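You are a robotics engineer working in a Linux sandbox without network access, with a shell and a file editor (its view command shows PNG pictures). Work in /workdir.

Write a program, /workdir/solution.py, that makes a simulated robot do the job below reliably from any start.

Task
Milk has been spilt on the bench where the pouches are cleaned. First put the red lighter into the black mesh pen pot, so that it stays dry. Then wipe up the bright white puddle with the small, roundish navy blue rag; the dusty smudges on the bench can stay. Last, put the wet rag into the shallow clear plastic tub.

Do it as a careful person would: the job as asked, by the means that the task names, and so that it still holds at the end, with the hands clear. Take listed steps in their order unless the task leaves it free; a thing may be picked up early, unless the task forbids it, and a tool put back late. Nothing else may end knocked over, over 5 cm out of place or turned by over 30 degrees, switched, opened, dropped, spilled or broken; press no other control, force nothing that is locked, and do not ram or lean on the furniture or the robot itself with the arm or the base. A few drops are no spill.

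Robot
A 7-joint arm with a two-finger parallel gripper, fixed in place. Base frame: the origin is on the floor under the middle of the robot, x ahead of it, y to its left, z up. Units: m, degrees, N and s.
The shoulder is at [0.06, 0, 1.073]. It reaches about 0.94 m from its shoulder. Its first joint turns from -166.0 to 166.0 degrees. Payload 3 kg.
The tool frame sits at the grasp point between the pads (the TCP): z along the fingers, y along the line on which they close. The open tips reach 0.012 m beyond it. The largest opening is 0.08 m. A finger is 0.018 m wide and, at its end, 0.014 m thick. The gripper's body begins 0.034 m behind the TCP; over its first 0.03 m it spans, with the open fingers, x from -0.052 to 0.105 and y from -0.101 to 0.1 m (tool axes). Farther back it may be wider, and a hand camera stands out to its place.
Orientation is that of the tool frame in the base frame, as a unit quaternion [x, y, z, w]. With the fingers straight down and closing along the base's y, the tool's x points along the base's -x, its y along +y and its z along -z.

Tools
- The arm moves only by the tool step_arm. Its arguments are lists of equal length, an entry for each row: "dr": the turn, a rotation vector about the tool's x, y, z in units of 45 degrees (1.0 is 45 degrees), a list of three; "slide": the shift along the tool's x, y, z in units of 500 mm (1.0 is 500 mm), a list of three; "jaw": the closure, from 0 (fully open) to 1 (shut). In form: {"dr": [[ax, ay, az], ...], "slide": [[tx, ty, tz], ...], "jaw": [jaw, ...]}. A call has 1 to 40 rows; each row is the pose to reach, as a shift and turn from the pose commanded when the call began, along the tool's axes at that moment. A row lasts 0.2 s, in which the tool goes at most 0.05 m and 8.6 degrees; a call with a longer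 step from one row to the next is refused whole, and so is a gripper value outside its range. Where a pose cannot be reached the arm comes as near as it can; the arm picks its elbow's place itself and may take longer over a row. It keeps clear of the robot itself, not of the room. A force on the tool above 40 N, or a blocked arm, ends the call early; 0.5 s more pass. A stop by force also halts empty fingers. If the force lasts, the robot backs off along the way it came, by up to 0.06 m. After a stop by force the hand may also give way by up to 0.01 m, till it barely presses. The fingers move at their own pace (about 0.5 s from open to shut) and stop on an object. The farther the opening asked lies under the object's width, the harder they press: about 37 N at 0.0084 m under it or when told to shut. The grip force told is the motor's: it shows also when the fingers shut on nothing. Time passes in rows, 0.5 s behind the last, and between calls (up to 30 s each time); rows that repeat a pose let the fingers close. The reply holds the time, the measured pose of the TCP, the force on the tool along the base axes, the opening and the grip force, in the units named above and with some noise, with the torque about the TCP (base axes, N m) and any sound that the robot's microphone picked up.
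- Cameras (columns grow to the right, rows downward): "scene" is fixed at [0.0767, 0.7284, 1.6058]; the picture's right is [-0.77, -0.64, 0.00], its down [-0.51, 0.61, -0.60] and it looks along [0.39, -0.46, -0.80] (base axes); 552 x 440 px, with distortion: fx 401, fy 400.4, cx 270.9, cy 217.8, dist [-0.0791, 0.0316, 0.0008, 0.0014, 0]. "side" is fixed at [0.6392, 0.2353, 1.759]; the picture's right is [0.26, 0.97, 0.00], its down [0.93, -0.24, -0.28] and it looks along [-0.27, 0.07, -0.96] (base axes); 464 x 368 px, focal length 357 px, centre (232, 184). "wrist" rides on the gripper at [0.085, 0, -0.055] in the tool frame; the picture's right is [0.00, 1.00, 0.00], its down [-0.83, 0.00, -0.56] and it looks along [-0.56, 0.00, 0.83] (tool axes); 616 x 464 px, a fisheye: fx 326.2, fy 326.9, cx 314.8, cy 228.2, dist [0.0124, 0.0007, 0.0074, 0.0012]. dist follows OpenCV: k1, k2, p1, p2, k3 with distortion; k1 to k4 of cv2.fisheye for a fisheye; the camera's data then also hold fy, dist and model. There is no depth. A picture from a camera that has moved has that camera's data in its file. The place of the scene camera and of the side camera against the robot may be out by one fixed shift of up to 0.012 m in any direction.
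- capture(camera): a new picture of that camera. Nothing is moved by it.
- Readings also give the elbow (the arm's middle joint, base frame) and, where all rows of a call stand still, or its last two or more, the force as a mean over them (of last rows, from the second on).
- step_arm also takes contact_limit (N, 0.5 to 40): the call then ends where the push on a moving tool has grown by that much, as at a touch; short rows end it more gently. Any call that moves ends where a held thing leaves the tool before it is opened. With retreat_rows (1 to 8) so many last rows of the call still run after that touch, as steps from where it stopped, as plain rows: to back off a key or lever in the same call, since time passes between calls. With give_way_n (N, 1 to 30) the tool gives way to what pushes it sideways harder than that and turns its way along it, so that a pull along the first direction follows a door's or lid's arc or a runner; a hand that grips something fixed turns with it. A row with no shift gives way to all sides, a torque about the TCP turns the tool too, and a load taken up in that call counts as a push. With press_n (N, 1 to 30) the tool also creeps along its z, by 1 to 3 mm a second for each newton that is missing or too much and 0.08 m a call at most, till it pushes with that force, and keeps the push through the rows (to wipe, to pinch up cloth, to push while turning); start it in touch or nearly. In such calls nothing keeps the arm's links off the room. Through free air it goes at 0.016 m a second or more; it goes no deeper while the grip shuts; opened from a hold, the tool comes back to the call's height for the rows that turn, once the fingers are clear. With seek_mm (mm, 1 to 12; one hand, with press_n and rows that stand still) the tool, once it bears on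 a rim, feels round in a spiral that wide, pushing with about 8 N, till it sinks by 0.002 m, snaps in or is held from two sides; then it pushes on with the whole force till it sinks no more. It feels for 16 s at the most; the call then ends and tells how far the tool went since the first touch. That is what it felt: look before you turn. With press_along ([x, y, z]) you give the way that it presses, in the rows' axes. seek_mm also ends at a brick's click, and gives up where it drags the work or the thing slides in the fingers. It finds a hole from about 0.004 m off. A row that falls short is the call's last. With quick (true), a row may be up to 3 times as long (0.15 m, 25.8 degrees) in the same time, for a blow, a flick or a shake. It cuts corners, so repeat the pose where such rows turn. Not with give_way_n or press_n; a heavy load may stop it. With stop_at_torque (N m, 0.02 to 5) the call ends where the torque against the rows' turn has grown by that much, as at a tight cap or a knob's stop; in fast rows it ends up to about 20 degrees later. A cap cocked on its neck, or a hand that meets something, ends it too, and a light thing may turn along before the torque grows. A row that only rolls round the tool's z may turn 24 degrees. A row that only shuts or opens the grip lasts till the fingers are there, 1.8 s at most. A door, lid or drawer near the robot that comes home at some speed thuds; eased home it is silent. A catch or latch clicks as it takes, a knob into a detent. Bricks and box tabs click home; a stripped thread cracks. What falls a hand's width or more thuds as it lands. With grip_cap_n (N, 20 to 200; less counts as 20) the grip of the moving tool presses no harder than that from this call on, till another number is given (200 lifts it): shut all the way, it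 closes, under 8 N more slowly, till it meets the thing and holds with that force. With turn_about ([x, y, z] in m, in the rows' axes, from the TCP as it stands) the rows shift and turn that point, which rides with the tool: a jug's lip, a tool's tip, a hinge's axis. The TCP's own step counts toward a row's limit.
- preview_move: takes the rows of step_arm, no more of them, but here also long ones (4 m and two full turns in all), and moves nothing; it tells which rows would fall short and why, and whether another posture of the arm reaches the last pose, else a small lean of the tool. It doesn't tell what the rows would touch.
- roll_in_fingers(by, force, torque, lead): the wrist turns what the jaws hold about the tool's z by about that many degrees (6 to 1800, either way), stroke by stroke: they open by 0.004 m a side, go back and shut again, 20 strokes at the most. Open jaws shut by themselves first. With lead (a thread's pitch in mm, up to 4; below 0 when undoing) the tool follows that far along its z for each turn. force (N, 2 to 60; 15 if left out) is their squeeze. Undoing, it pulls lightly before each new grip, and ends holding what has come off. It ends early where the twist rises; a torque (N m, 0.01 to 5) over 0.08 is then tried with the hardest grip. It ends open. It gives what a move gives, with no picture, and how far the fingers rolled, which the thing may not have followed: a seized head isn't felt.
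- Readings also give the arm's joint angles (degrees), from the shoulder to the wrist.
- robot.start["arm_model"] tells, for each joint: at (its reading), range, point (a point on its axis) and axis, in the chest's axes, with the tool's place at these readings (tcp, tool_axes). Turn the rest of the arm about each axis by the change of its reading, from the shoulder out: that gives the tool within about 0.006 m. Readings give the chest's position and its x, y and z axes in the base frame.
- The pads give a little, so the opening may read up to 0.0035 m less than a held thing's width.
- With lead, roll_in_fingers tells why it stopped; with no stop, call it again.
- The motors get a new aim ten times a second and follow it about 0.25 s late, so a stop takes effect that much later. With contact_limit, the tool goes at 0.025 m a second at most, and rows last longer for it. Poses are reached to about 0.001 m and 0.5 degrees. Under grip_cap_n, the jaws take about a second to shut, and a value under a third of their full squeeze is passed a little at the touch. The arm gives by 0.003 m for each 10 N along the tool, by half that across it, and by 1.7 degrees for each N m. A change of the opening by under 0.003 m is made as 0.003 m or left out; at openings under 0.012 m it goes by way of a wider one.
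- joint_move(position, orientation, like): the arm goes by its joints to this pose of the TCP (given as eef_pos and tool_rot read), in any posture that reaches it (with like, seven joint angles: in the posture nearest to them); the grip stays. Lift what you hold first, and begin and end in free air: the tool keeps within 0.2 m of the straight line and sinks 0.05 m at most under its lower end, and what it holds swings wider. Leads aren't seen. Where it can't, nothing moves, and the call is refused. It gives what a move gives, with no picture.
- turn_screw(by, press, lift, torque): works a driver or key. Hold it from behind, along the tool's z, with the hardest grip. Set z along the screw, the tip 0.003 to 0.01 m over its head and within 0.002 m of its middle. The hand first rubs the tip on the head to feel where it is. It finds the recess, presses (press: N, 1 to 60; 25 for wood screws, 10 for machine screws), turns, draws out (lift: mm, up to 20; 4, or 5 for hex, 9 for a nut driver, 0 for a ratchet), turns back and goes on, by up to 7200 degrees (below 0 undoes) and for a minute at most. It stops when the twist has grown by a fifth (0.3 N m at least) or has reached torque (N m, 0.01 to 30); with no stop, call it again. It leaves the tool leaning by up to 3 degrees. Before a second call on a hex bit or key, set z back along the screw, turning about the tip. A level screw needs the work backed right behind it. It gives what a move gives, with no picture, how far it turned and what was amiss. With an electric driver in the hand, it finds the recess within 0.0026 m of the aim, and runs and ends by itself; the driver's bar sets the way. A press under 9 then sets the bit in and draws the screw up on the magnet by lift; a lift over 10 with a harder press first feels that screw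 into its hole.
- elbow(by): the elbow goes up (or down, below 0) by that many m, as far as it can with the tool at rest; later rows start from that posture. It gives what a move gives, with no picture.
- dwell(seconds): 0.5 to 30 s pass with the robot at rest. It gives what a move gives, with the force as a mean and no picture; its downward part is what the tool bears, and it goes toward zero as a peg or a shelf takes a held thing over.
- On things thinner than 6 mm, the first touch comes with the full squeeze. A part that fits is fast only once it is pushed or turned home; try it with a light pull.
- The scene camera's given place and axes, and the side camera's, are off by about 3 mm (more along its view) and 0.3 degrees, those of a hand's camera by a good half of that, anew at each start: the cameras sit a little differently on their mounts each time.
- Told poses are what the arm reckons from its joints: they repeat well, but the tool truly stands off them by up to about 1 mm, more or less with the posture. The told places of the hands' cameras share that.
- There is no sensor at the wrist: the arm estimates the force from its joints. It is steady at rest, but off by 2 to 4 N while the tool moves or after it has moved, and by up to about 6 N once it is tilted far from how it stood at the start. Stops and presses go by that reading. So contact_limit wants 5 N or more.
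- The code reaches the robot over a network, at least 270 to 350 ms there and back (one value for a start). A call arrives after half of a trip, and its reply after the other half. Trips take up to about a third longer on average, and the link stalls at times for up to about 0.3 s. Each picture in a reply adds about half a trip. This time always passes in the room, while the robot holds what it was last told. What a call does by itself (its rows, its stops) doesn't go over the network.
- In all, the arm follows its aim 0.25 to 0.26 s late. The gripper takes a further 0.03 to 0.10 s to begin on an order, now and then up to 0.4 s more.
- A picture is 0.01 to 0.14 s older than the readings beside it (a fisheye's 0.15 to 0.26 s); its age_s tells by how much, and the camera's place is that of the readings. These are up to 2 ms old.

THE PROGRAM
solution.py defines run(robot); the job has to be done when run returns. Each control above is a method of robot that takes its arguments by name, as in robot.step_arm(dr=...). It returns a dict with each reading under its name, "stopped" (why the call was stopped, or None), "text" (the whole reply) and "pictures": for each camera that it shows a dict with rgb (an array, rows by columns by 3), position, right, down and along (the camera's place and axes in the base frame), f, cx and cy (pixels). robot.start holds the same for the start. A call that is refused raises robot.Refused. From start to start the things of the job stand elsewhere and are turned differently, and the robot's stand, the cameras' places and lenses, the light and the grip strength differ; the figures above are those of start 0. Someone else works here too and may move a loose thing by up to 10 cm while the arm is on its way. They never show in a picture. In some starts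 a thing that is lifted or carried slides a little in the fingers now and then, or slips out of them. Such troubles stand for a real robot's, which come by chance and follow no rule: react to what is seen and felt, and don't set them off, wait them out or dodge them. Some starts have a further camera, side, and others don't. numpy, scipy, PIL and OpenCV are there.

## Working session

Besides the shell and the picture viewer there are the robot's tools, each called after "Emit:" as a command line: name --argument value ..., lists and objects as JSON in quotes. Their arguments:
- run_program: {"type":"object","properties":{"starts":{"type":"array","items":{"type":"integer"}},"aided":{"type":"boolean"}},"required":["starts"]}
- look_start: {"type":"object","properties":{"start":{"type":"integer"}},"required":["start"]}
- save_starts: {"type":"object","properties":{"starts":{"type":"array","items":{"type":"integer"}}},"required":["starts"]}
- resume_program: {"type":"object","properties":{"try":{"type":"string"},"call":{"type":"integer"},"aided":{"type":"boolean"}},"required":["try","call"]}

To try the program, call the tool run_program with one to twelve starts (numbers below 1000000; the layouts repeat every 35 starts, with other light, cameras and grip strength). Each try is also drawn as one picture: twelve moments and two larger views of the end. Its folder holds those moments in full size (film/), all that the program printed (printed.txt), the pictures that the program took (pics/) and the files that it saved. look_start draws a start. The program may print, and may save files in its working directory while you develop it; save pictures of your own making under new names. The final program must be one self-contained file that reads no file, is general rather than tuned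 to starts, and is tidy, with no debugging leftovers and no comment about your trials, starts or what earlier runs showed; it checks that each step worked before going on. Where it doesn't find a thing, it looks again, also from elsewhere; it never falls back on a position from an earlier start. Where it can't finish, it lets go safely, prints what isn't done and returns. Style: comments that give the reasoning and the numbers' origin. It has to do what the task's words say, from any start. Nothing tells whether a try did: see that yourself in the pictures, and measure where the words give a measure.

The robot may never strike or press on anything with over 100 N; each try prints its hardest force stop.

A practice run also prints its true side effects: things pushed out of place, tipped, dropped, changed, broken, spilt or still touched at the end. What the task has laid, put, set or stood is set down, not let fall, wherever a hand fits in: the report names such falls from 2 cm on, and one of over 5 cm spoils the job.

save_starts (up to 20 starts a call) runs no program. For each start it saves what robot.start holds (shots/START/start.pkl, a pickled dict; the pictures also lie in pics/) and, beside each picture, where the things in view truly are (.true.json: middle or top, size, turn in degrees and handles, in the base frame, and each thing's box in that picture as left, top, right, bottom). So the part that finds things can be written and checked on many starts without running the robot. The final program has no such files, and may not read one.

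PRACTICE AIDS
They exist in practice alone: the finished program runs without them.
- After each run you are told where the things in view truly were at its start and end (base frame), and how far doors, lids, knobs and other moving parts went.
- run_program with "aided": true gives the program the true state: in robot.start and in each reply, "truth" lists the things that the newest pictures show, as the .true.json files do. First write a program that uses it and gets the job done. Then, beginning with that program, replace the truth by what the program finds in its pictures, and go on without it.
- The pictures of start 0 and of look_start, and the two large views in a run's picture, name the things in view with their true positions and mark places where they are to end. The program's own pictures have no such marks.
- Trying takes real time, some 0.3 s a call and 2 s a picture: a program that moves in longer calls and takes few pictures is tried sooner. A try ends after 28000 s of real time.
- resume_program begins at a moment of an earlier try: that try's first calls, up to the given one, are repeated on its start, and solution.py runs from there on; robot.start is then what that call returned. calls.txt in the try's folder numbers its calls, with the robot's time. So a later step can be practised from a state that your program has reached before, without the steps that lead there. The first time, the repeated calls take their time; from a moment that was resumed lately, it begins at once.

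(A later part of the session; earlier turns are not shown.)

Emit:
run_program --starts '[19,5,10,11,7,1]' --aided true

```text
start 19: the program ran to its end; ended at 147 s after 53 calls; force stops 0; side effects: none; picture: runs/011_start19/film.png
truly, at the start (base frame, m): gas lighter middle [0.314, 0.594, 0.766], turned 175.0 degrees; pen pot middle [0.529, 0.46, 0.809], turned 138.0 degrees; navy wiping rag middle [0.56, 0.649, 0.761], its own corners [[0.495, 0.613, 0.761], [0.539, 0.575, 0.761], [0.638, 0.638, 0.761], [0.559, 0.725, 0.761]], 100% lying open; clear plastic tub middle [0.655, 0.543, 0.782], turned 46.0 degrees
truly, at the end (base frame, m): gas lighter middle [0.521, 0.468, 0.803], turned 178.0 degrees; pen pot middle [0.529, 0.46, 0.809], turned 138.0 degrees; navy wiping rag middle [0.634, 0.53, 0.779], its own corners [[0.596, 0.511, 0.825], [0.631, 0.481, 0.793], [0.698, 0.541, 0.765], [0.649, 0.54, 0.765]], 49% lying open; clear plastic tub middle [0.655, 0.543, 0.782], turned 46.0 degrees; deep teal pouch middle [0.753, 0.588, 0.87]; tailor's chalk middle [0.5, 0.571, 0.763], turned 35.0 degrees; shallow teal pouch middle [0.79, 0.662, 0.82]; slim red pouch middle [0.848, 0.506, 0.818]; slim red pouch middle [0.78, 0.691, 0.778]; slim red pouch middle [0.848, 0.506, 0.779]; narrow teal pouch middle [0.742, 0.824, 0.81]; black-lined red pouch middle [0.415, 0.829, 0.828]; wooden toggle middle [0.778, 0.212, 0.762], turned -45.0 degrees
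truly, parts that move: spray trigger turns from 0 (shut) to 20 (open) degrees: -0 at the start, -0 to -0 on the way, -0 at the end; lighter key slides from 0 (shut) to 5 (open) mm: -0 at the start, -0 to -0 on the way, -0 at the end
done

start 5: the program ran to its end; ended at 159 s after 60 calls; force stops 0; side effects: pouch in work was pushed out of place; picture: runs/011_start5/film.png
truly, at the start (base frame, m): gas lighter middle [0.312, 0.661, 0.766], turned 162.0 degrees; pen pot middle [0.397, 0.402, 0.809], turned 46.0 degrees; navy wiping rag middle [0.489, 0.578, 0.761], its own corners [[0.425, 0.542, 0.761], [0.468, 0.504, 0.761], [0.567, 0.567, 0.761], [0.488, 0.654, 0.761]], 100% lying open; clear plastic tub middle [0.607, 0.276, 0.782], turned 101.0 degrees; small toothbrush for seams middle [0.692, 0.1, 0.764], turned -45.0 degrees; wooden toggle middle [0.707, 0.142, 0.762], turned -45.0 degrees
truly, at the end (base frame, m): gas lighter middle [0.395, 0.414, 0.803], turned 141.0 degrees; pen pot middle [0.397, 0.402, 0.809], turned 46.0 degrees; navy wiping rag middle [0.61, 0.275, 0.773], its own corners [[0.643, 0.233, 0.765], [0.597, 0.267, 0.765], [0.573, 0.332, 0.788], [0.604, 0.265, 0.766]], 36% lying open; clear plastic tub middle [0.607, 0.276, 0.782], turned 101.0 degrees; deep teal pouch middle [0.683, 0.517, 0.87]; slim red pouch middle [0.777, 0.435, 0.818]; wooden toggle middle [0.707, 0.142, 0.762], turned -45.0 degrees; slim red pouch middle [0.777, 0.435, 0.779]; tailor's chalk middle [0.429, 0.5, 0.763], turned 35.0 degrees; small toothbrush for seams middle [0.692, 0.1, 0.764], turned -45.0 degrees; shallow teal pouch middle [0.72, 0.591, 0.82]; slim red pouch middle [0.709, 0.62, 0.778]
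truly, parts that move: lighter key slides from 0 (shut) to 5 (open) mm: -0 at the start, -0 to -0 on the way, -0 at the end
some milk is left; trying again
done

start 10: the program ran to its end; ended at 139 s after 53 calls; force stops 0; side effects: none; picture: runs/011_start10/film.png
truly, at the start (base frame, m): gas lighter middle [0.363, 0.517, 0.766], turned 49.0 degrees; pen pot middle [0.537, 0.399, 0.809], turned -162.0 degrees; navy wiping rag middle [0.631, 0.578, 0.761], its own corners [[0.566, 0.542, 0.761], [0.61, 0.504, 0.761], [0.709, 0.567, 0.761], [0.63, 0.654, 0.761]], 100% lying open; clear plastic tub middle [0.714, 0.376, 0.782], turned 18.0 degrees; lighter key middle [0.344, 0.486, 0.766], slid to -0.0 (shut 0.0, open 0.005)
truly, at the end (base frame, m): gas lighter middle [0.547, 0.405, 0.802], turned 96.0 degrees; pen pot middle [0.539, 0.399, 0.809], turned -162.0 degrees; navy wiping rag middle [0.708, 0.388, 0.775], its own corners [[0.647, 0.383, 0.801], [0.663, 0.347, 0.767], [0.769, 0.39, 0.765], [0.745, 0.386, 0.765]], 42% lying open; clear plastic tub middle [0.714, 0.376, 0.782], turned 18.0 degrees; deep teal pouch middle [0.824, 0.517, 0.87]; slim red pouch middle [0.919, 0.435, 0.818]; slim red pouch middle [0.919, 0.435, 0.779]; wooden toggle middle [0.849, 0.141, 0.762], turned -45.0 degrees; tailor's chalk middle [0.571, 0.5, 0.763], turned 35.0 degrees; shallow teal pouch middle [0.861, 0.591, 0.82]; small toothbrush for seams middle [0.834, 0.1, 0.764], turned -45.0 degrees; slim red pouch middle [0.851, 0.62, 0.778]
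truly, parts that move: lighter key slides from 0 (shut) to 5 (open) mm: -0 at the start, -0 to -0 on the way, -0 at the end
done

start 11: the program ran to its end; ended at 166 s after 66 calls; force stops 0; side effects: none; picture: runs/011_start11/film.png
truly, at the start (base frame, m): gas lighter middle [0.449, 0.609, 0.766], turned 7.0 degrees; pen pot middle [0.454, 0.451, 0.809], turned -122.0 degrees; navy wiping rag middle [0.595, 0.543, 0.761], its own corners [[0.531, 0.507, 0.761], [0.574, 0.469, 0.761], [0.673, 0.532, 0.761], [0.594, 0.618, 0.761]], 100% lying open; clear plastic tub middle [0.615, 0.316, 0.782], turned 5.0 degrees
truly, at the end (base frame, m): gas lighter middle [0.461, 0.463, 0.804], turned 105.0 degrees; pen pot middle [0.454, 0.451, 0.809], turned -122.0 degrees; navy wiping rag middle [0.611, 0.317, 0.778], its own corners [[0.557, 0.283, 0.79], [0.56, 0.308, 0.765], [0.671, 0.32, 0.765], [0.639, 0.312, 0.765]], 35% lying open; clear plastic tub middle [0.615, 0.316, 0.782], turned 5.0 degrees; deep teal pouch middle [0.789, 0.481, 0.87]; slim red pouch middle [0.883, 0.4, 0.818]; tailor's chalk middle [0.535, 0.465, 0.763], turned 35.0 degrees; wooden toggle middle [0.813, 0.106, 0.762], turned -45.0 degrees; lighter key middle [0.47, 0.452, 0.77], slid to -0.0 (shut 0.0, open 0.005); slim red pouch middle [0.884, 0.4, 0.779]; small toothbrush for seams middle [0.798, 0.065, 0.764], turned -45.0 degrees; shallow teal pouch middle [0.826, 0.556, 0.82]; slim red pouch middle [0.816, 0.585, 0.778]
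truly, parts that move: lighter key slides from 0 (shut) to 5 (open) mm: -0 at the start, -0 to -0 on the way, -0 at the end; spray trigger turns from 0 (shut) to 20 (open) degrees: -0 at the start, -0 to -0 on the way, -0 at the end
done

start 7: the program ran to its end; ended at 182 s after 76 calls; force stops 0; side effects: none; picture: runs/011_start7/film.png
truly, at the start (base frame, m): gas lighter middle [0.506, 0.568, 0.766], turned -16.0 degrees; pen pot middle [0.689, 0.305, 0.809], turned 138.0 degrees; navy wiping rag middle [0.631, 0.578, 0.761], its own corners [[0.566, 0.542, 0.761], [0.61, 0.504, 0.761], [0.709, 0.567, 0.761], [0.63, 0.654, 0.761]], 100% lying open; clear plastic tub middle [0.762, 0.207, 0.782], turned 46.0 degrees
truly, at the end (base frame, m): gas lighter middle [0.589, 0.341, 0.766], turned 101.0 degrees; pen pot middle [0.689, 0.305, 0.809], turned 138.0 degrees; navy wiping rag middle [0.631, 0.578, 0.761], its own corners [[0.566, 0.542, 0.761], [0.61, 0.504, 0.761], [0.709, 0.567, 0.761], [0.63, 0.654, 0.761]], 100% lying open; clear plastic tub middle [0.762, 0.207, 0.782], turned 46.0 degrees; lighter key middle [0.602, 0.307, 0.766], slid to -0.0 (shut 0.0, open 0.005); tailor's chalk middle [0.571, 0.5, 0.763], turned 35.0 degrees; deep teal pouch middle [0.824, 0.517, 0.87]; slim red pouch middle [0.919, 0.435, 0.818]; shallow teal pouch middle [0.861, 0.591, 0.82]; slim red pouch middle [0.919, 0.435, 0.779]; wooden toggle middle [0.849, 0.141, 0.762], turned -45.0 degrees; slim red pouch middle [0.851, 0.62, 0.778]; black-lined red pouch middle [0.486, 0.759, 0.828]; small toothbrush for seams middle [0.834, 0.1, 0.764], turned -45.0 degrees
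truly, parts that move: spray trigger turns from 0 (shut) to 20 (open) degrees: -0 at the start, -0 to -0 on the way, -0 at the end; lighter key slides from 0 (shut) to 5 (open) mm: -0 at the start, -0 to -0 on the way, -0 at the end
row 1 steps farther than a row can; nothing moved; trying again
a move ended early: it fell short; trying again
a move ended early: it fell short; trying again
a move ended early: it fell short; trying again
row 1 steps farther than a row can; nothing moved; trying again
a move ended early: it fell short; trying again
a move ended early: it fell short; trying again
the hand met something on its way into the pot. Not done: the lighter into the pot, wiping up the milk, the rag into the tub

start 1: the program ran to its end; ended at 138 s after 54 calls; force stops 0; side effects: none; picture: runs/011_start1/film.png
truly, at the start (base frame, m): gas lighter middle [0.198, 0.526, 0.766], turned -22.0 degrees; pen pot middle [0.376, 0.417, 0.809], turned -162.0 degrees; navy wiping rag middle [0.524, 0.543, 0.761], its own corners [[0.46, 0.507, 0.761], [0.503, 0.469, 0.761], [0.603, 0.532, 0.761], [0.523, 0.618, 0.761]], 100% lying open; clear plastic tub middle [0.633, 0.292, 0.782], turned -91.0 degrees; lighter key middle [0.162, 0.534, 0.766], slid to -0.0 (shut 0.0, open 0.005); black-lined red pouch middle [0.379, 0.723, 0.828]; tailor's chalk middle [0.464, 0.465, 0.763], turned 35.0 degrees
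truly, at the end (base frame, m): gas lighter middle [0.389, 0.413, 0.804], turned -4.0 degrees; pen pot middle [0.376, 0.417, 0.809], turned -162.0 degrees; navy wiping rag middle [0.648, 0.292, 0.776], its own corners [[0.653, 0.231, 0.803], [0.649, 0.237, 0.765], [0.65, 0.348, 0.765], [0.626, 0.329, 0.765]], 36% lying open; clear plastic tub middle [0.633, 0.292, 0.782], turned -91.0 degrees; deep teal pouch middle [0.718, 0.481, 0.87]; slim red pouch middle [0.813, 0.4, 0.818]; tailor's chalk middle [0.464, 0.465, 0.763], turned 35.0 degrees; slim red pouch middle [0.813, 0.4, 0.779]; shallow teal pouch middle [0.755, 0.556, 0.82]; wooden toggle middle [0.742, 0.106, 0.762], turned -45.0 degrees; small toothbrush for seams middle [0.728, 0.065, 0.764], turned -45.0 degrees; slim red pouch middle [0.745, 0.585, 0.778]
truly, parts that move: lighter key slides from 0 (shut) to 5 (open) mm: -0 at the start, -0 to -0 on the way, -0 at the end; spray trigger turns from 0 (shut) to 20 (open) degrees: -0 at the start, -0 to -0 on the way, -0 at the end
done
```

```bash
cd /workdir && wc -l src/*.py && cat src/1_head.py && cat src/3_plan.py
```

```text
  104 src/1_head.py
  345 src/2_see.py
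  209 src/3_plan.py
  181 src/4_grips.py
  391 src/5_job.py
 1230 total
"""Lighter into the pen pot, milk wiped up with the rag, rag into the tub.

The hand camera first surveys the bench. That gives the five things of the job and a
height map of everything else, against which every pose of the hand is checked. Each
thing is looked at again just before it is used, since it may have been moved, and each
step is checked in a new picture before the next one begins.

Units are m, degrees and N. A pose is (x, y, z, yaw, pitch, roll): with no pitch or roll
the fingers point down and the hand camera faces along yaw; a positive pitch raises the
camera's side of the hand, and roll leans the hand along the line of the jaws.
"""
from collections import namedtuple
from contextlib import suppress

import cv2
import numpy as np
from scipy import ndimage
from scipy.spatial.transform import Rotation

# Sizes of the bench and of the things.
BENCH = 0.760
LIGHTER_HALF, LIGHTER_THICKNESS = np.array([0.0405, 0.0115]), 0.012
LIGHTER_BODY = 0.066                    # the red part; the rest is the head with the gas key
POT_RADIUS, POT_HEIGHT = 0.040, 0.098
TUB_HALF, TUB_HEIGHT = np.array([0.065, 0.0375]), 0.045
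RAG_RADIUS = 0.075

# The robot, from its description and its arm model.
SHOULDER = np.array([0.06, 0.0, 1.073])
UPPER_ARM, FOREARM = 0.3266, 0.3928     # shoulder to elbow, elbow to wrist
FOREARM_KINK = 12.1                     # joint 5's axis misses the elbow by this angle
WRIST_BACK, WRIST_ASIDE = 0.207, 0.088  # the wrist's centre from the TCP, along and across z
REACH = 0.94
OPENING, TIP, FINGER_HALF = 0.08, 0.012, 0.009
CAMERA_PLACE, CAMERA_AXIS = np.array([0.085, 0.0, -0.055]), np.array([-0.56, 0.0, 0.83])
UP = np.array([0.0, 0.0, 1.0, 0.0, 0.0, 0.0])

Thing = namedtuple("Thing", "xy yaw")
Patch = namedtuple("Patch", "xy points")


class Setback(Exception):
    """A step did not work; the message says what was seen or felt."""


def heading(angle):
    """Unit vector(s) in the bench's plane."""
    return np.stack([np.cos(np.radians(angle)), np.sin(np.radians(angle))], -1)


def angle_of(v):
    return np.degrees(np.arctan2(v[..., 1], v[..., 0]))


def bearing(p):
    return angle_of(p[..., :2] - SHOULDER[:2])


def wrap(angle, period=360):
    return (angle + period / 2) % period - period / 2


def within_reach(xy):
    """The ring between the robot's own stand and its full stretch."""
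    return (0.35 < length(xy - SHOULDER[:2])) & (length(xy - SHOULDER[:2]) < REACH)


def length(v):
    return np.linalg.norm(v, axis=-1)


def unit(v):
    return v / np.maximum(length(v), 1e-9)[..., None]


def at_height(xy, z):
    xy = np.asarray(xy, float)
    return np.concatenate([xy, np.full(xy.shape[:-1] + (1,), z)], -1)


def in_frame(xy, thing):
    """Points as (along, across) a thing."""
    return (xy - thing.xy) @ np.stack([heading(thing.yaw), heading(thing.yaw + 90)], 1)


def box_distance(uv, half, corner=0.0):
    """Signed distance from a rectangle with rounded corners."""
    q = np.abs(uv) - half + corner
    return length(np.maximum(q, 0)) + np.minimum(q.max(-1), 0) - corner


def combinations(*values):
    """One row for each combination of the values."""
    return np.stack(np.meshgrid(*values, indexing="ij"), -1).reshape(-1, len(values)).astype(float)


def disc(radius):
    return cv2.getStructuringElement(cv2.MORPH_ELLIPSE, (2 * int(radius) + 1,) * 2)


def morph(mask, operation, radius):
    return cv2.morphologyEx(mask.astype(np.uint8), operation, disc(radius)) > 0


# ---------------------------------------------------------------------------- hand and room

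def axes_of(poses):
    """Rotation matrices whose columns are the tool's x, y and z."""
    return Rotation.from_euler("ZYX", poses[..., 3:] + [0, 180, 0], degrees=True).as_matrix()


def make_poses(xy, z, yaw, pitch=0.0, roll=0.0):
    return np.stack(np.broadcast_arrays(xy[..., 0], xy[..., 1], z, yaw, pitch, roll), -1)


def placed(points, poses):
    """Points of the tool frame in the base frame, for each pose."""
    return poses[..., None, :3] + points @ np.swapaxes(axes_of(poses), -1, -2)


def box(*ranges):
    """Points that fill a box, at most 0.02 m apart."""
    return combinations(*(np.linspace(a, b, int(abs(b - a) / 0.0201) + 2) for a, b in ranges))


def fingers(opening):
    """Tip and root of both fingers: 0.014 m thick at the end and twice that further up."""
    return [box((-half, half), (side * opening / 2, side * (opening / 2 + thickness)), z)
            for half, thickness, z in ((FINGER_HALF, 0.014, (-0.012, TIP)),
                                       (0.011, 0.028, (-0.034, -0.014)))
            for side in (-1, 1)]


PALM = [box((-0.02, 0.02), (y, y + 0.02), (-0.07, -0.034)) for y in np.arange(-0.1, 0.1, 0.02)]
HAND = np.vstack([
    box((-0.02, 0.02), (-0.101, 0.101), (-0.115, -0.034)),      # the gripper's body
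    box((-0.052, -0.04), (-0.015, 0.015), (-0.085, -0.045)),    # the block on its back
    box((0.075, 0.108), (-0.02, 0.02), (-0.087, -0.052)),       # the camera
    box((0.04, 0.06), (-0.01, 0.01), (-0.1, -0.08)),            # its stalk
    *(at_height(0.045 * heading(np.arange(0, 360, 30)), z) for z in np.arange(-0.31, -0.11, 0.032)),
])
# Pinched in its middle, the rag hangs as a fold that runs along the tool's x.
HANGING_RAG = box((-0.06, 0.06), (-0.03, 0.03), (0.0, 0.08))


def lighter_in_hand(along, pitch):
    """The lighter in the tool frame, gripped on the bench so far ahead of its middle."""
    points = box((-LIGHTER_HALF[0], LIGHTER_HALF[0]), (-LIGHTER_HALF[1], LIGHTER_HALF[1]),
                 (BENCH, BENCH + LIGHTER_THICKNESS))
    pose = np.array([along, 0, grip_height(pitch), 0, pitch, 0])
    return (points - pose[:3]) @ axes_of(pose)


def grip_height(pitch):
    """As low as the tips go without touching: the pose may be off by 1 mm."""
    return tip_height(pitch) + 0.0018


def tip_height(pitch, roll=0.0, opening=0.0):
    """The TCP's height at which the lowest corner of a fingertip meets the bench."""
    pitch, roll = np.radians(np.abs(pitch)), np.radians(np.abs(roll))
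    return (BENCH + FINGER_HALF * np.sin(pitch)
            + np.cos(pitch) * (TIP * np.cos(roll) + (opening / 2 + 0.014) * np.sin(roll)))


def wrist_of(poses):
    """The wrist's centre and joint 7 at the poses, each for two postures.

    The arm picks its elbow itself. To lean the hand sideways it either swings the elbow
    or rolls the forearm, so the true posture lies between these two.
    """
    axes = axes_of(poses)
    x, z = axes[..., 0], axes[..., 2]
    flange = poses[:, :3] - WRIST_BACK * z
    left = at_height(heading(bearing(flange) + 90), 0)
    swung = unit(np.cross(left, z))
    span = flange + WRIST_ASIDE * swung - SHOULDER
    cosine = (length(span) ** 2 + FOREARM ** 2 - UPPER_ARM ** 2) / (2 * length(span) * FOREARM)
    dip = np.arccos(np.clip(cosine, -1, 1)) + np.radians(FOREARM_KINK)
    forearm = Rotation.from_rotvec(left * dip[:, None]).apply(unit(span))
    rolled = unit(np.cross(np.cross(forearm, z), z))
    rolled *= np.sign((rolled * swung).sum(-1, keepdims=True))
    aside = np.array([swung, rolled])
    turn = np.degrees(np.arctan2((np.cross(aside, x) * z).sum(-1), (aside * x).sum(-1)))
    upright = bearing(poses) - poses[:, 3]
    return flange + WRIST_ASIDE * aside, upright + wrap(turn - upright)


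def strain(poses):
    """A cost that grows near the arm's full stretch and joint 7's stops (-209 and 119)."""
    wrist, turn = wrist_of(poses)
    slack = UPPER_ARM + FOREARM - length(wrist - SHOULDER).max(0)
    return shortfall(slack, 0.006, 0.035) + shortfall(164 - np.abs(turn + 45).max(0), 8, 30)


def shortfall(value, least, ample):
    """A cost that is 0 for an ample value, 4 for the least one and endless below that."""
    return np.where(value < least, np.inf, 4 * (np.maximum(ample - value, 0) / (ample - least)) ** 2)


def cheapest(cost, what):
    if not np.isfinite(cost).any():
        raise Setback(f"found no room for the hand to {what}")
    LOG("cheapest", what, float(np.min(cost)), int(np.isfinite(cost).sum()), len(cost))
    return int(np.argmin(cost))


class Room:
    """What stands on the bench, and which poses and ways that leaves to the hand."""

    def __init__(self, views, centre, pot, tub, lighter, puddle):
        self.pot, self.tub, self.failed = pot, tub, []
        self.grid = grid = Grid(centre, 0.6, 0.005)
        self.to_milk = grid.gap(puddle.points)
        bench = find_bench(views, grid, puddle.points)
        self.to_edge = grid.depth(bench)
        heights = carve_heights(views, grid, bench & (self.to_milk > 0.02)
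                                & (self.to_pot(grid.xy) > 0) & (self.to_tub(grid.xy) > -0.02))
        self.to_tall = grid.depth(heights == 0)
        # Chalk and the like: whatever is white, too low for the hull and no part of the job.
        known = np.min([self.to_edge, self.to_milk, self.to_tub(grid.xy),
                        box_distance(in_frame(grid.xy, lighter), LIGHTER_HALF)], 0) < 0.012
        self.to_small = grid.depth(known | ~(mosaic(views, "white", grid, BENCH + 0.005, "uncovered") > 0.5))
        taken = np.arange(0, 0.32, grid.cell) < heights[..., None]
        # Signed distance from the hull, whose skin lies half a cell outside the taken cells.
        self.field = grid.cell * np.where(taken, 0.5 - ndimage.distance_transform_edt(taken),
                                          ndimage.distance_transform_edt(~taken) - 0.5)
        LOG("heights", heights, quiet=True)

    def to_pot(self, xy):
        return length(xy - self.pot.xy) - POT_RADIUS

    def to_tub(self, xy):
        return box_distance(in_frame(xy, self.tub), TUB_HALF)

    def distance(self, points, into=None):
        """From points to the nearest of the hull, the tub's walls and the pot.

        What the hand reaches into has just been measured: the pot is then left out, and
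        a third of the usual gap will do at the tub.
        """
        xy, height = points[..., :2], points[..., 2] - BENCH
        cells = [*np.moveaxis(self.grid.index(xy), -1, 0), height / self.grid.cell]
        hull = ndimage.map_coordinates(self.field, cells, order=1, mode="nearest")
        tub = np.hypot(self.to_tub(xy), np.maximum(height - TUB_HEIGHT, 0))
        pot = np.hypot(np.maximum(self.to_pot(xy), 0), np.maximum(height - POT_HEIGHT, 0))
        nearest = np.minimum(hull, 3 * tub if into == "tub" else tub)
        return nearest if into == "pot" else np.minimum(nearest, pot)

    def clearance(self, poses, opening, load=(), into=None):
        """The least gap round the hand, its load and the wrist (a ball of 0.07 m)."""
        hand = placed(HAND, poses)
        ends = placed(np.vstack([*fingers(opening), *load]), poses)
        wrist, _ = wrist_of(poses)
        return np.min([self.distance(hand, into).min(1), self.distance(ends, into).min(1),
                       self.distance(wrist).min(0) - 0.07, 2 * (hand[..., 2].min(1) - BENCH - 0.005)], 0)

    def cost(self, poses, opening, load=(), into=None, base=0.0):
        """The base cost plus what tight spots and awkward postures add; endless if impossible."""
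        cost = base + strain(poses)
        for pose in self.failed:
            cost += 10 * ((length(poses[:, :2] - pose[:2]) < 0.04) & (length(poses[:, 3:] - pose[3:]) < 15))
        possible = np.flatnonzero(np.isfinite(cost))
        for part in (possible[k:k + 1000] for k in range(0, len(possible), 1000)):
            cost[part] += 2 * shortfall(self.clearance(poses[part], opening, load, into), 0.004, 0.028)
        return cost

    def choose(self, what, poses, opening, base, load=(), into=None):
        """The index of the cheapest pose. Those whose base cost rules them out are skipped."""
        cost, order = np.full(len(poses), np.inf), np.argsort(base)
        for part in np.array_split(order, len(order) // 1000 + 1):
            if len(part) and base[part[0]] < cost.min():
                cost[part] = self.cost(poses[part], opening, load, into, base[part])
        return cheapest(cost, what)

    def route(self, start, goal, opening, load=(), risk=None):
        """Poses from start to goal, each as low as the hand and its load pass freely.

        With a map of risk, the way bends round the places where the load should not land.
        """
        count = int(max(length(goal[:2] - start[:2]) / 0.025, length(goal[3:] - start[3:]) / 6)) + 3
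        s = np.linspace(0, 1, count)[:, None]
        xy = start[:2] + s * (goal[:2] - start[:2])
        if risk is not None:
            bends = combinations(*[np.linspace(-0.15, 0.15, 13)] * 2)
            ways = xy + 4 * s * (1 - s) * bends[:, None]
            beyond = length(ways - SHOULDER[:2]) > length(xy - SHOULDER[:2]).max() + 0.001
            toll = 1 + self.grid.read(risk, ways) + 100 * beyond
            xy = ways[np.argmin((toll * length(np.gradient(ways, axis=1))).sum(1))]
        # Next to a tight start or goal, the way may be as tight as they are.
        tight = self.clearance(np.array([start, goal]), opening, load)
        gaps = [gap - 0.002 + 0.2 * length(xy - end) for gap, end in zip(tight, xy[[0, -1]])]
        wanted = np.clip(np.min(gaps, 0), 0.002, 0.025)
        wanted[[0, -1]] = -np.inf
        rises = np.arange(0, 0.35, 0.01)
        routes, costs = [], []
        for begin, end in ((0, 1), (0.4, 1), (0, 0.6), (0.3, 0.7)):  # when to turn on the way
            angles = start[3:] + np.clip((s - begin) / (end - begin), 0, 1) * (goal[3:] - start[3:])
            level = min(start[2], goal[2]) if load else start[2] + s[:, 0] * (goal[2] - start[2])
            poses = make_poses(xy, level, *angles.T)
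            for part in load:
                poses[:, 2] += np.maximum(BENCH + 0.015 - placed(part, poses)[..., 2].min(1), 0)
            tried = poses + rises[:, None, None] * UP
            free = self.clearance(tried.reshape(-1, 6), opening, load).reshape(len(rises), -1) >= wanted
            # Each height is reached one pose early, by a ramp of at most 0.03 m a pose.
            needed = ndimage.maximum_filter1d(poses[:, 2] + rises[np.argmax(free, 0)], 3)
            poses[:, 2] = (needed - 0.03 * (count - 1) * np.abs(s - s.T)).max(1)
            routes.append(poses)
            costs.append(poses[:, 2].max() + poses[:, 2].mean() + 0.01 * np.minimum(strain(poses), 50).max()
                         + (0.03 if load else 0.5) * (begin - end))
        poses = routes[np.argmin(costs)]
        # The arm rounds corners unless it rests in them for a row.
        return [poses[0], *poses, poses[-1], goal]
```

```bash
cd /workdir && cat src/4_grips.py
```

```text
# ---------------------------------------------------------------------------- choice of poses

FOOT_GRIP = LIGHTER_HALF[0] - 0.008     # the pads' middle from the lighter's middle
RAG_OPENING = 0.048                     # gathers a fold that fills the pads
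TUB_OPENING = 0.012                     # from 0.02 m on, the fingers jam between the tub's walls
RAG_CARRY = BENCH + 0.115               # the hanging rag then clears the bench by 0.035 m

Grip = namedtuple("Grip", "pose opening load cost")


def yaws_at(xy, step=15):
    """The yaws that joint 7 allows over a place."""
    return bearing(xy) + np.arange(-105, 196, step)


def camera_pose(room, angles, eye, target, load=()):
    """A pose from which the hand camera, at or near eye, has the target in its middle.

    Of such poses, one near the given yaw, pitch and roll is preferred.
    """
    pull, yaw, pitch, roll = combinations(np.arange(0, 0.2, 0.025), yaws_at(eye),
                                          range(-10, 41, 10), range(-20, 21, 10)).T
    poses = make_poses(eye[:2] - pull[:, None] * heading(bearing(eye)), eye[2], yaw, pitch, roll)
    axes = axes_of(poses)
    miss = np.degrees(length(axes @ CAMERA_AXIS - unit(at_height(target, BENCH) - poses[:, :3])))
    poses[:, :3] -= axes @ CAMERA_PLACE
    cost = (miss / 14) ** 2 + pull / 0.01 + length(poses[:, 3:] - angles) / 60 + (roll / 25) ** 2
    if room is None:
        return poses[cheapest(cost + strain(poses), "look")]
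    return poses[room.choose("look", poses, OPENING, cost, load)]


def fingertip_cost(room, rag, poses, opening):
    """Keeps open fingers that go down to the bench out of the milk, the rag and the chalk."""
    tips = placed(np.vstack(fingers(opening)[:2]), poses)[..., :2]
    spare = np.min([room.to_milk, room.to_small, room.grid.gap(rag.points)], 0)
    return 3 * shortfall(room.grid.read(spare, tips).min(1), -0.001, 0.012)


def foot_grips(room, rag, xy, yaw, pitch):
    """Poses that take lighters by the foot, leaning over it, and their costs.

    The fingers do not fit into the pot. Held like this and tilted the other way, the
    lighter reaches down inside it by nearly its whole length, and its key is not touched.
    """
    poses = make_poses(xy + FOOT_GRIP * heading(yaw), grip_height(pitch), yaw, pitch)
    base = (38 - pitch) / 6 + fingertip_cost(room, rag, poses, 0.04)
    return poses, room.cost(poses, 0.04, base=base)


def plan_foot_grip(room, rag, lighter):
    yaw, pitch = combinations(lighter.yaw + np.array([-360, 0, 360]), range(20, 39, 3)).T
    poses, cost = foot_grips(room, rag, lighter.xy, yaw, pitch)
    k = np.argmin(cost)
    return Grip(poses[k], 0.04, lighter_in_hand(FOOT_GRIP, pitch[k]), cost[k])


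def plan_plain_grip(room, rag, lighter):
    """Any grip that lifts the lighter, and the turn from the hand's yaw to the lighter's.

    Beside a pouch the jaws may have to come down askew; they then swing it into line.
    """
    along, skew, flip, pitch = combinations([0.0, 0.012, 0.024], range(-50, 51, 10),
                                            range(-360, 361, 180), range(-20, 31, 10)).T
    poses = make_poses(lighter.xy + along[:, None] * heading(lighter.yaw), grip_height(pitch),
                       lighter.yaw + flip + skew, pitch)
    slant = np.radians(np.abs(skew))
    openings = 2 * (LIGHTER_HALF[1] / np.cos(slant) + FINGER_HALF * np.tan(slant) + 0.008)
    swung = poses[:, None, :2] + ((np.linspace(-1, 1, 5) * LIGHTER_HALF[0] - along[:, None])[..., None]
                                  * heading(lighter.yaw + skew)[:, None])
    wet = 3 * shortfall(room.grid.read(room.to_milk, swung).min(1), 0.016, 0.03)
    cost = (skew / 25) ** 2 + (pitch / 20) ** 2 + along / 0.03 + np.where(skew == 0, 0, wet)
    for opening in np.unique(openings):
        same = openings == opening
        cost[same] = room.cost(poses[same], opening,
                               base=cost[same] + fingertip_cost(room, rag, poses[same], opening))
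    k = cheapest(cost, "take the lighter")
    load = lighter_in_hand(along[k] * heading(flip[k])[0], pitch[k])
    return Grip(poses[k], openings[k], load, cost[k]), -flip[k]


def plan_relay(room, rag, grip, turn):
    """A pose that lays the held lighter on a dry, open spot, turned to suit the foot grip."""
    spare = np.min([room.to_edge, room.to_milk - 0.01, room.to_small, room.grid.gap(rag.points) + 0.01,
                    room.to_tub(room.grid.xy), room.to_pot(room.grid.xy)], 0)
    shift = np.arange(-0.24, 0.25, 0.03)
    options = combinations(grip.pose[0] + shift, grip.pose[1] + shift, yaws_at(grip.pose, 20))
    options = options[room.grid.read(spare, options[:, :2]) > 0.05]
    poses = make_poses(options[:, :2], grip.pose[2], options[:, 2], grip.pose[4])
    middle = placed(grip.load, poses).mean(1)[:, :2]
    yaw = bearing(middle) + 45 + wrap(poses[:, 3] + turn - bearing(middle) - 45)
    base = (foot_grips(room, rag, middle, yaw, 35)[1] + shortfall(room.grid.read(spare, middle), 0.045, 0.07)
            + length(poses[:, :2] - grip.pose[:2]) / 0.06 + np.abs(poses[:, 3] - grip.pose[3]) / 120)
    return poses[room.choose("lay the lighter down", poses, 0.04, base, [grip.load])]


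def plan_pot_entry(room, start, load):
    """The poses with the held lighter's head over the pot's middle, and with the fingertips in it.

    The fingertips have only 6 mm of play in the rim, so they go in at its very middle. The
    head may then hang up to 0.026 m aside.
    """
    yaw, pitch = combinations(yaws_at(room.pot.xy), range(-54, 1, 3)).T
    poses = make_poses(room.pot.xy, BENCH + POT_HEIGHT, yaw, pitch)
    head = axes_of(poses) @ load[length(load) > length(load).max() - 0.005].mean(0)
    poses[:, :2] -= (axes_of(poses) @ [0, 0, 0.003])[:, :2]
    base = (shortfall(-length(head[:, :2]), -0.026, -0.012) + (pitch / 30) ** 2 + np.abs(yaw - start[3]) / 120
            + 2 * np.maximum(heading(yaw - bearing(poses))[:, 0], 0) ** 4)  # a straight wrist steers badly
    k = room.choose("reach the pot", poses, 2 * LIGHTER_HALF[1], base, into="pot")
    return poses[k] + 0.028 * UP - np.pad(head[k], (0, 3)), poses[k]


def plan_pinch(room, start, rag):
    """The pose in which the open fingertips stand on the middle of the rag."""
    shift = np.array([-0.012, 0.0, 0.012])
    dx, dy, yaw, pitch = combinations(shift, shift, yaws_at(rag.xy), range(-20, 21, 5)).T
    poses = make_poses(rag.xy + np.stack([dx, dy], 1), tip_height(pitch) + 0.002, yaw, pitch)
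    tips = placed(np.array([[0, -RAG_OPENING / 2, TIP], [0, RAG_OPENING / 2, TIP]]), poses)[..., :2]
    base = (np.hypot(dx, dy) / 0.012 + (pitch / 10) ** 2 + np.abs(yaw - start[3]) / 240
            + np.abs(yaw - bearing(poses)) / 120 + room.grid.read(room.grid.gap(rag.points), tips).sum(1) / 0.01)
    return poses[room.choose("take the rag", poses, RAG_OPENING, base, into="tub")]


def plan_wipe(room, start, milk):
    """Corners of the wiping path: over the landing, the landing, and three lanes over the milk."""
    centre = (milk.min(0) + milk.max(0)) / 2
    radius = length(milk - centre).max()
    # The rag spreads some 0.045 m round the fingers, and should land on dry bench.
    landing, end, lane = radius + 0.055, radius + 0.015, max(0.55 * radius, 0.012)
    pattern = np.array([(-landing - 0.025, 0), (-landing, 0), (end, 0), (end, lane),
                        (-end, lane), (-end, -lane), (end, -lane)])
    way, yaw, pitch = combinations(bearing(centre) + np.arange(0, 360, 15), yaws_at(centre), [-12, 0, 12]).T
    xy = centre + pattern @ heading(np.stack([way, way + 90], 1))
    paths = make_poses(xy, tip_height(pitch)[:, None] + 0.003, yaw[:, None], pitch[:, None])
    spare = np.min([room.grid.read(np.minimum(room.to_edge + 0.02, room.to_small), xy),
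                    room.to_pot(xy), room.to_tub(xy)], 0)
    base = shortfall(spare, 0.035, 0.09) + (3 * heading(way - yaw)[:, :1] ** 2  # the fold goes broadside on
                                            + (np.abs(pitch) / 6 + np.abs(yaw - start[3]) / 120)[:, None])
    cost = room.cost(paths.reshape(-1, 6), 0.0, base=base.ravel()).reshape(base.shape).max(1)
    return paths[cheapest(cost, "wipe")]


def plan_glance(room, start, xy, top, risk):
    """A pose from which the camera sees a place past the hanging rag.

    The rag hides 20 degrees to either side and the picture ends at 54, so the place is put
    at 38 degrees: 0.15 m aside from 0.19 m above.
    """
    side, yaw, pitch = combinations([-0.15, 0.15], yaws_at(xy), [-10, 0, 10]).T
    poses = make_poses(xy + side[:, None] * heading(yaw + 90), top + 0.135, yaw, pitch)
    base = (length(poses[:, :2] - start[:2]) / 0.1 + np.abs(yaw - start[3]) / 60 + np.abs(pitch) / 10
            + room.grid.read(risk, poses[:, :2]) / 3)
    return poses[room.choose("look past the rag", poses, 0.0, base, [HANGING_RAG])]


def plan_put_aside(room, start, taken, risk):
    """A pose that lays the held thing on a harmless spot, just as it lay when it was taken."""
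    shift = np.arange(-0.3, 0.31, 0.04)
    options = combinations(start[0] + shift, start[1] + shift, yaws_at(start, 30))
    poses = make_poses(options[:, :2], taken[2], options[:, 2], taken[4])
    base = (room.grid.read(risk, options[:, :2]) + length(options[:, :2] - start[:2]) / 0.1
            + np.abs(options[:, 2] - start[3]) / 120)
    return poses[room.choose("put down what it holds", poses, 0.04, base)]


def plan_tub_entry(room, start):
    """The pose that lays the rag on the tub's floor, with its fold along the tub if there is room.

    Laid across, the fold still goes in if its middle is taken right down.
    """
    along, across, skew, flip, pitch, roll, rise = combinations(
        np.linspace(-0.03, 0.03, 7), [-0.007, 0, 0.007], range(-90, 90, 10), [-180, 0, 180],
        range(-36, 25, 12), [-12, 0, 12], [0, 0.008, 0.02, 0.035, 0.05]).T
    tub = room.tub
    yaw = bearing(tub.xy) + wrap(tub.yaw - bearing(tub.xy), 180) + flip + skew
    xy = tub.xy + along[:, None] * heading(tub.yaw) + across[:, None] * heading(tub.yaw + 90)
    poses = make_poses(xy, BENCH + TIP + 0.012 + rise, yaw, pitch, roll)
    crosswise = heading(skew)[:, 1] ** 2
    base = (np.abs(along) / 0.008 + np.abs(across) / 0.003 + 10 * crosswise + (pitch / 18) ** 2
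            + (roll / 12) ** 2 + rise / 0.008 * (1 + 3 * crosswise) + (rise / 0.02) ** 2 + np.abs(poses[:, 3] - start[3]) / 180)
    return poses[room.choose("reach the tub", poses, TUB_OPENING, base, into="tub")]
```

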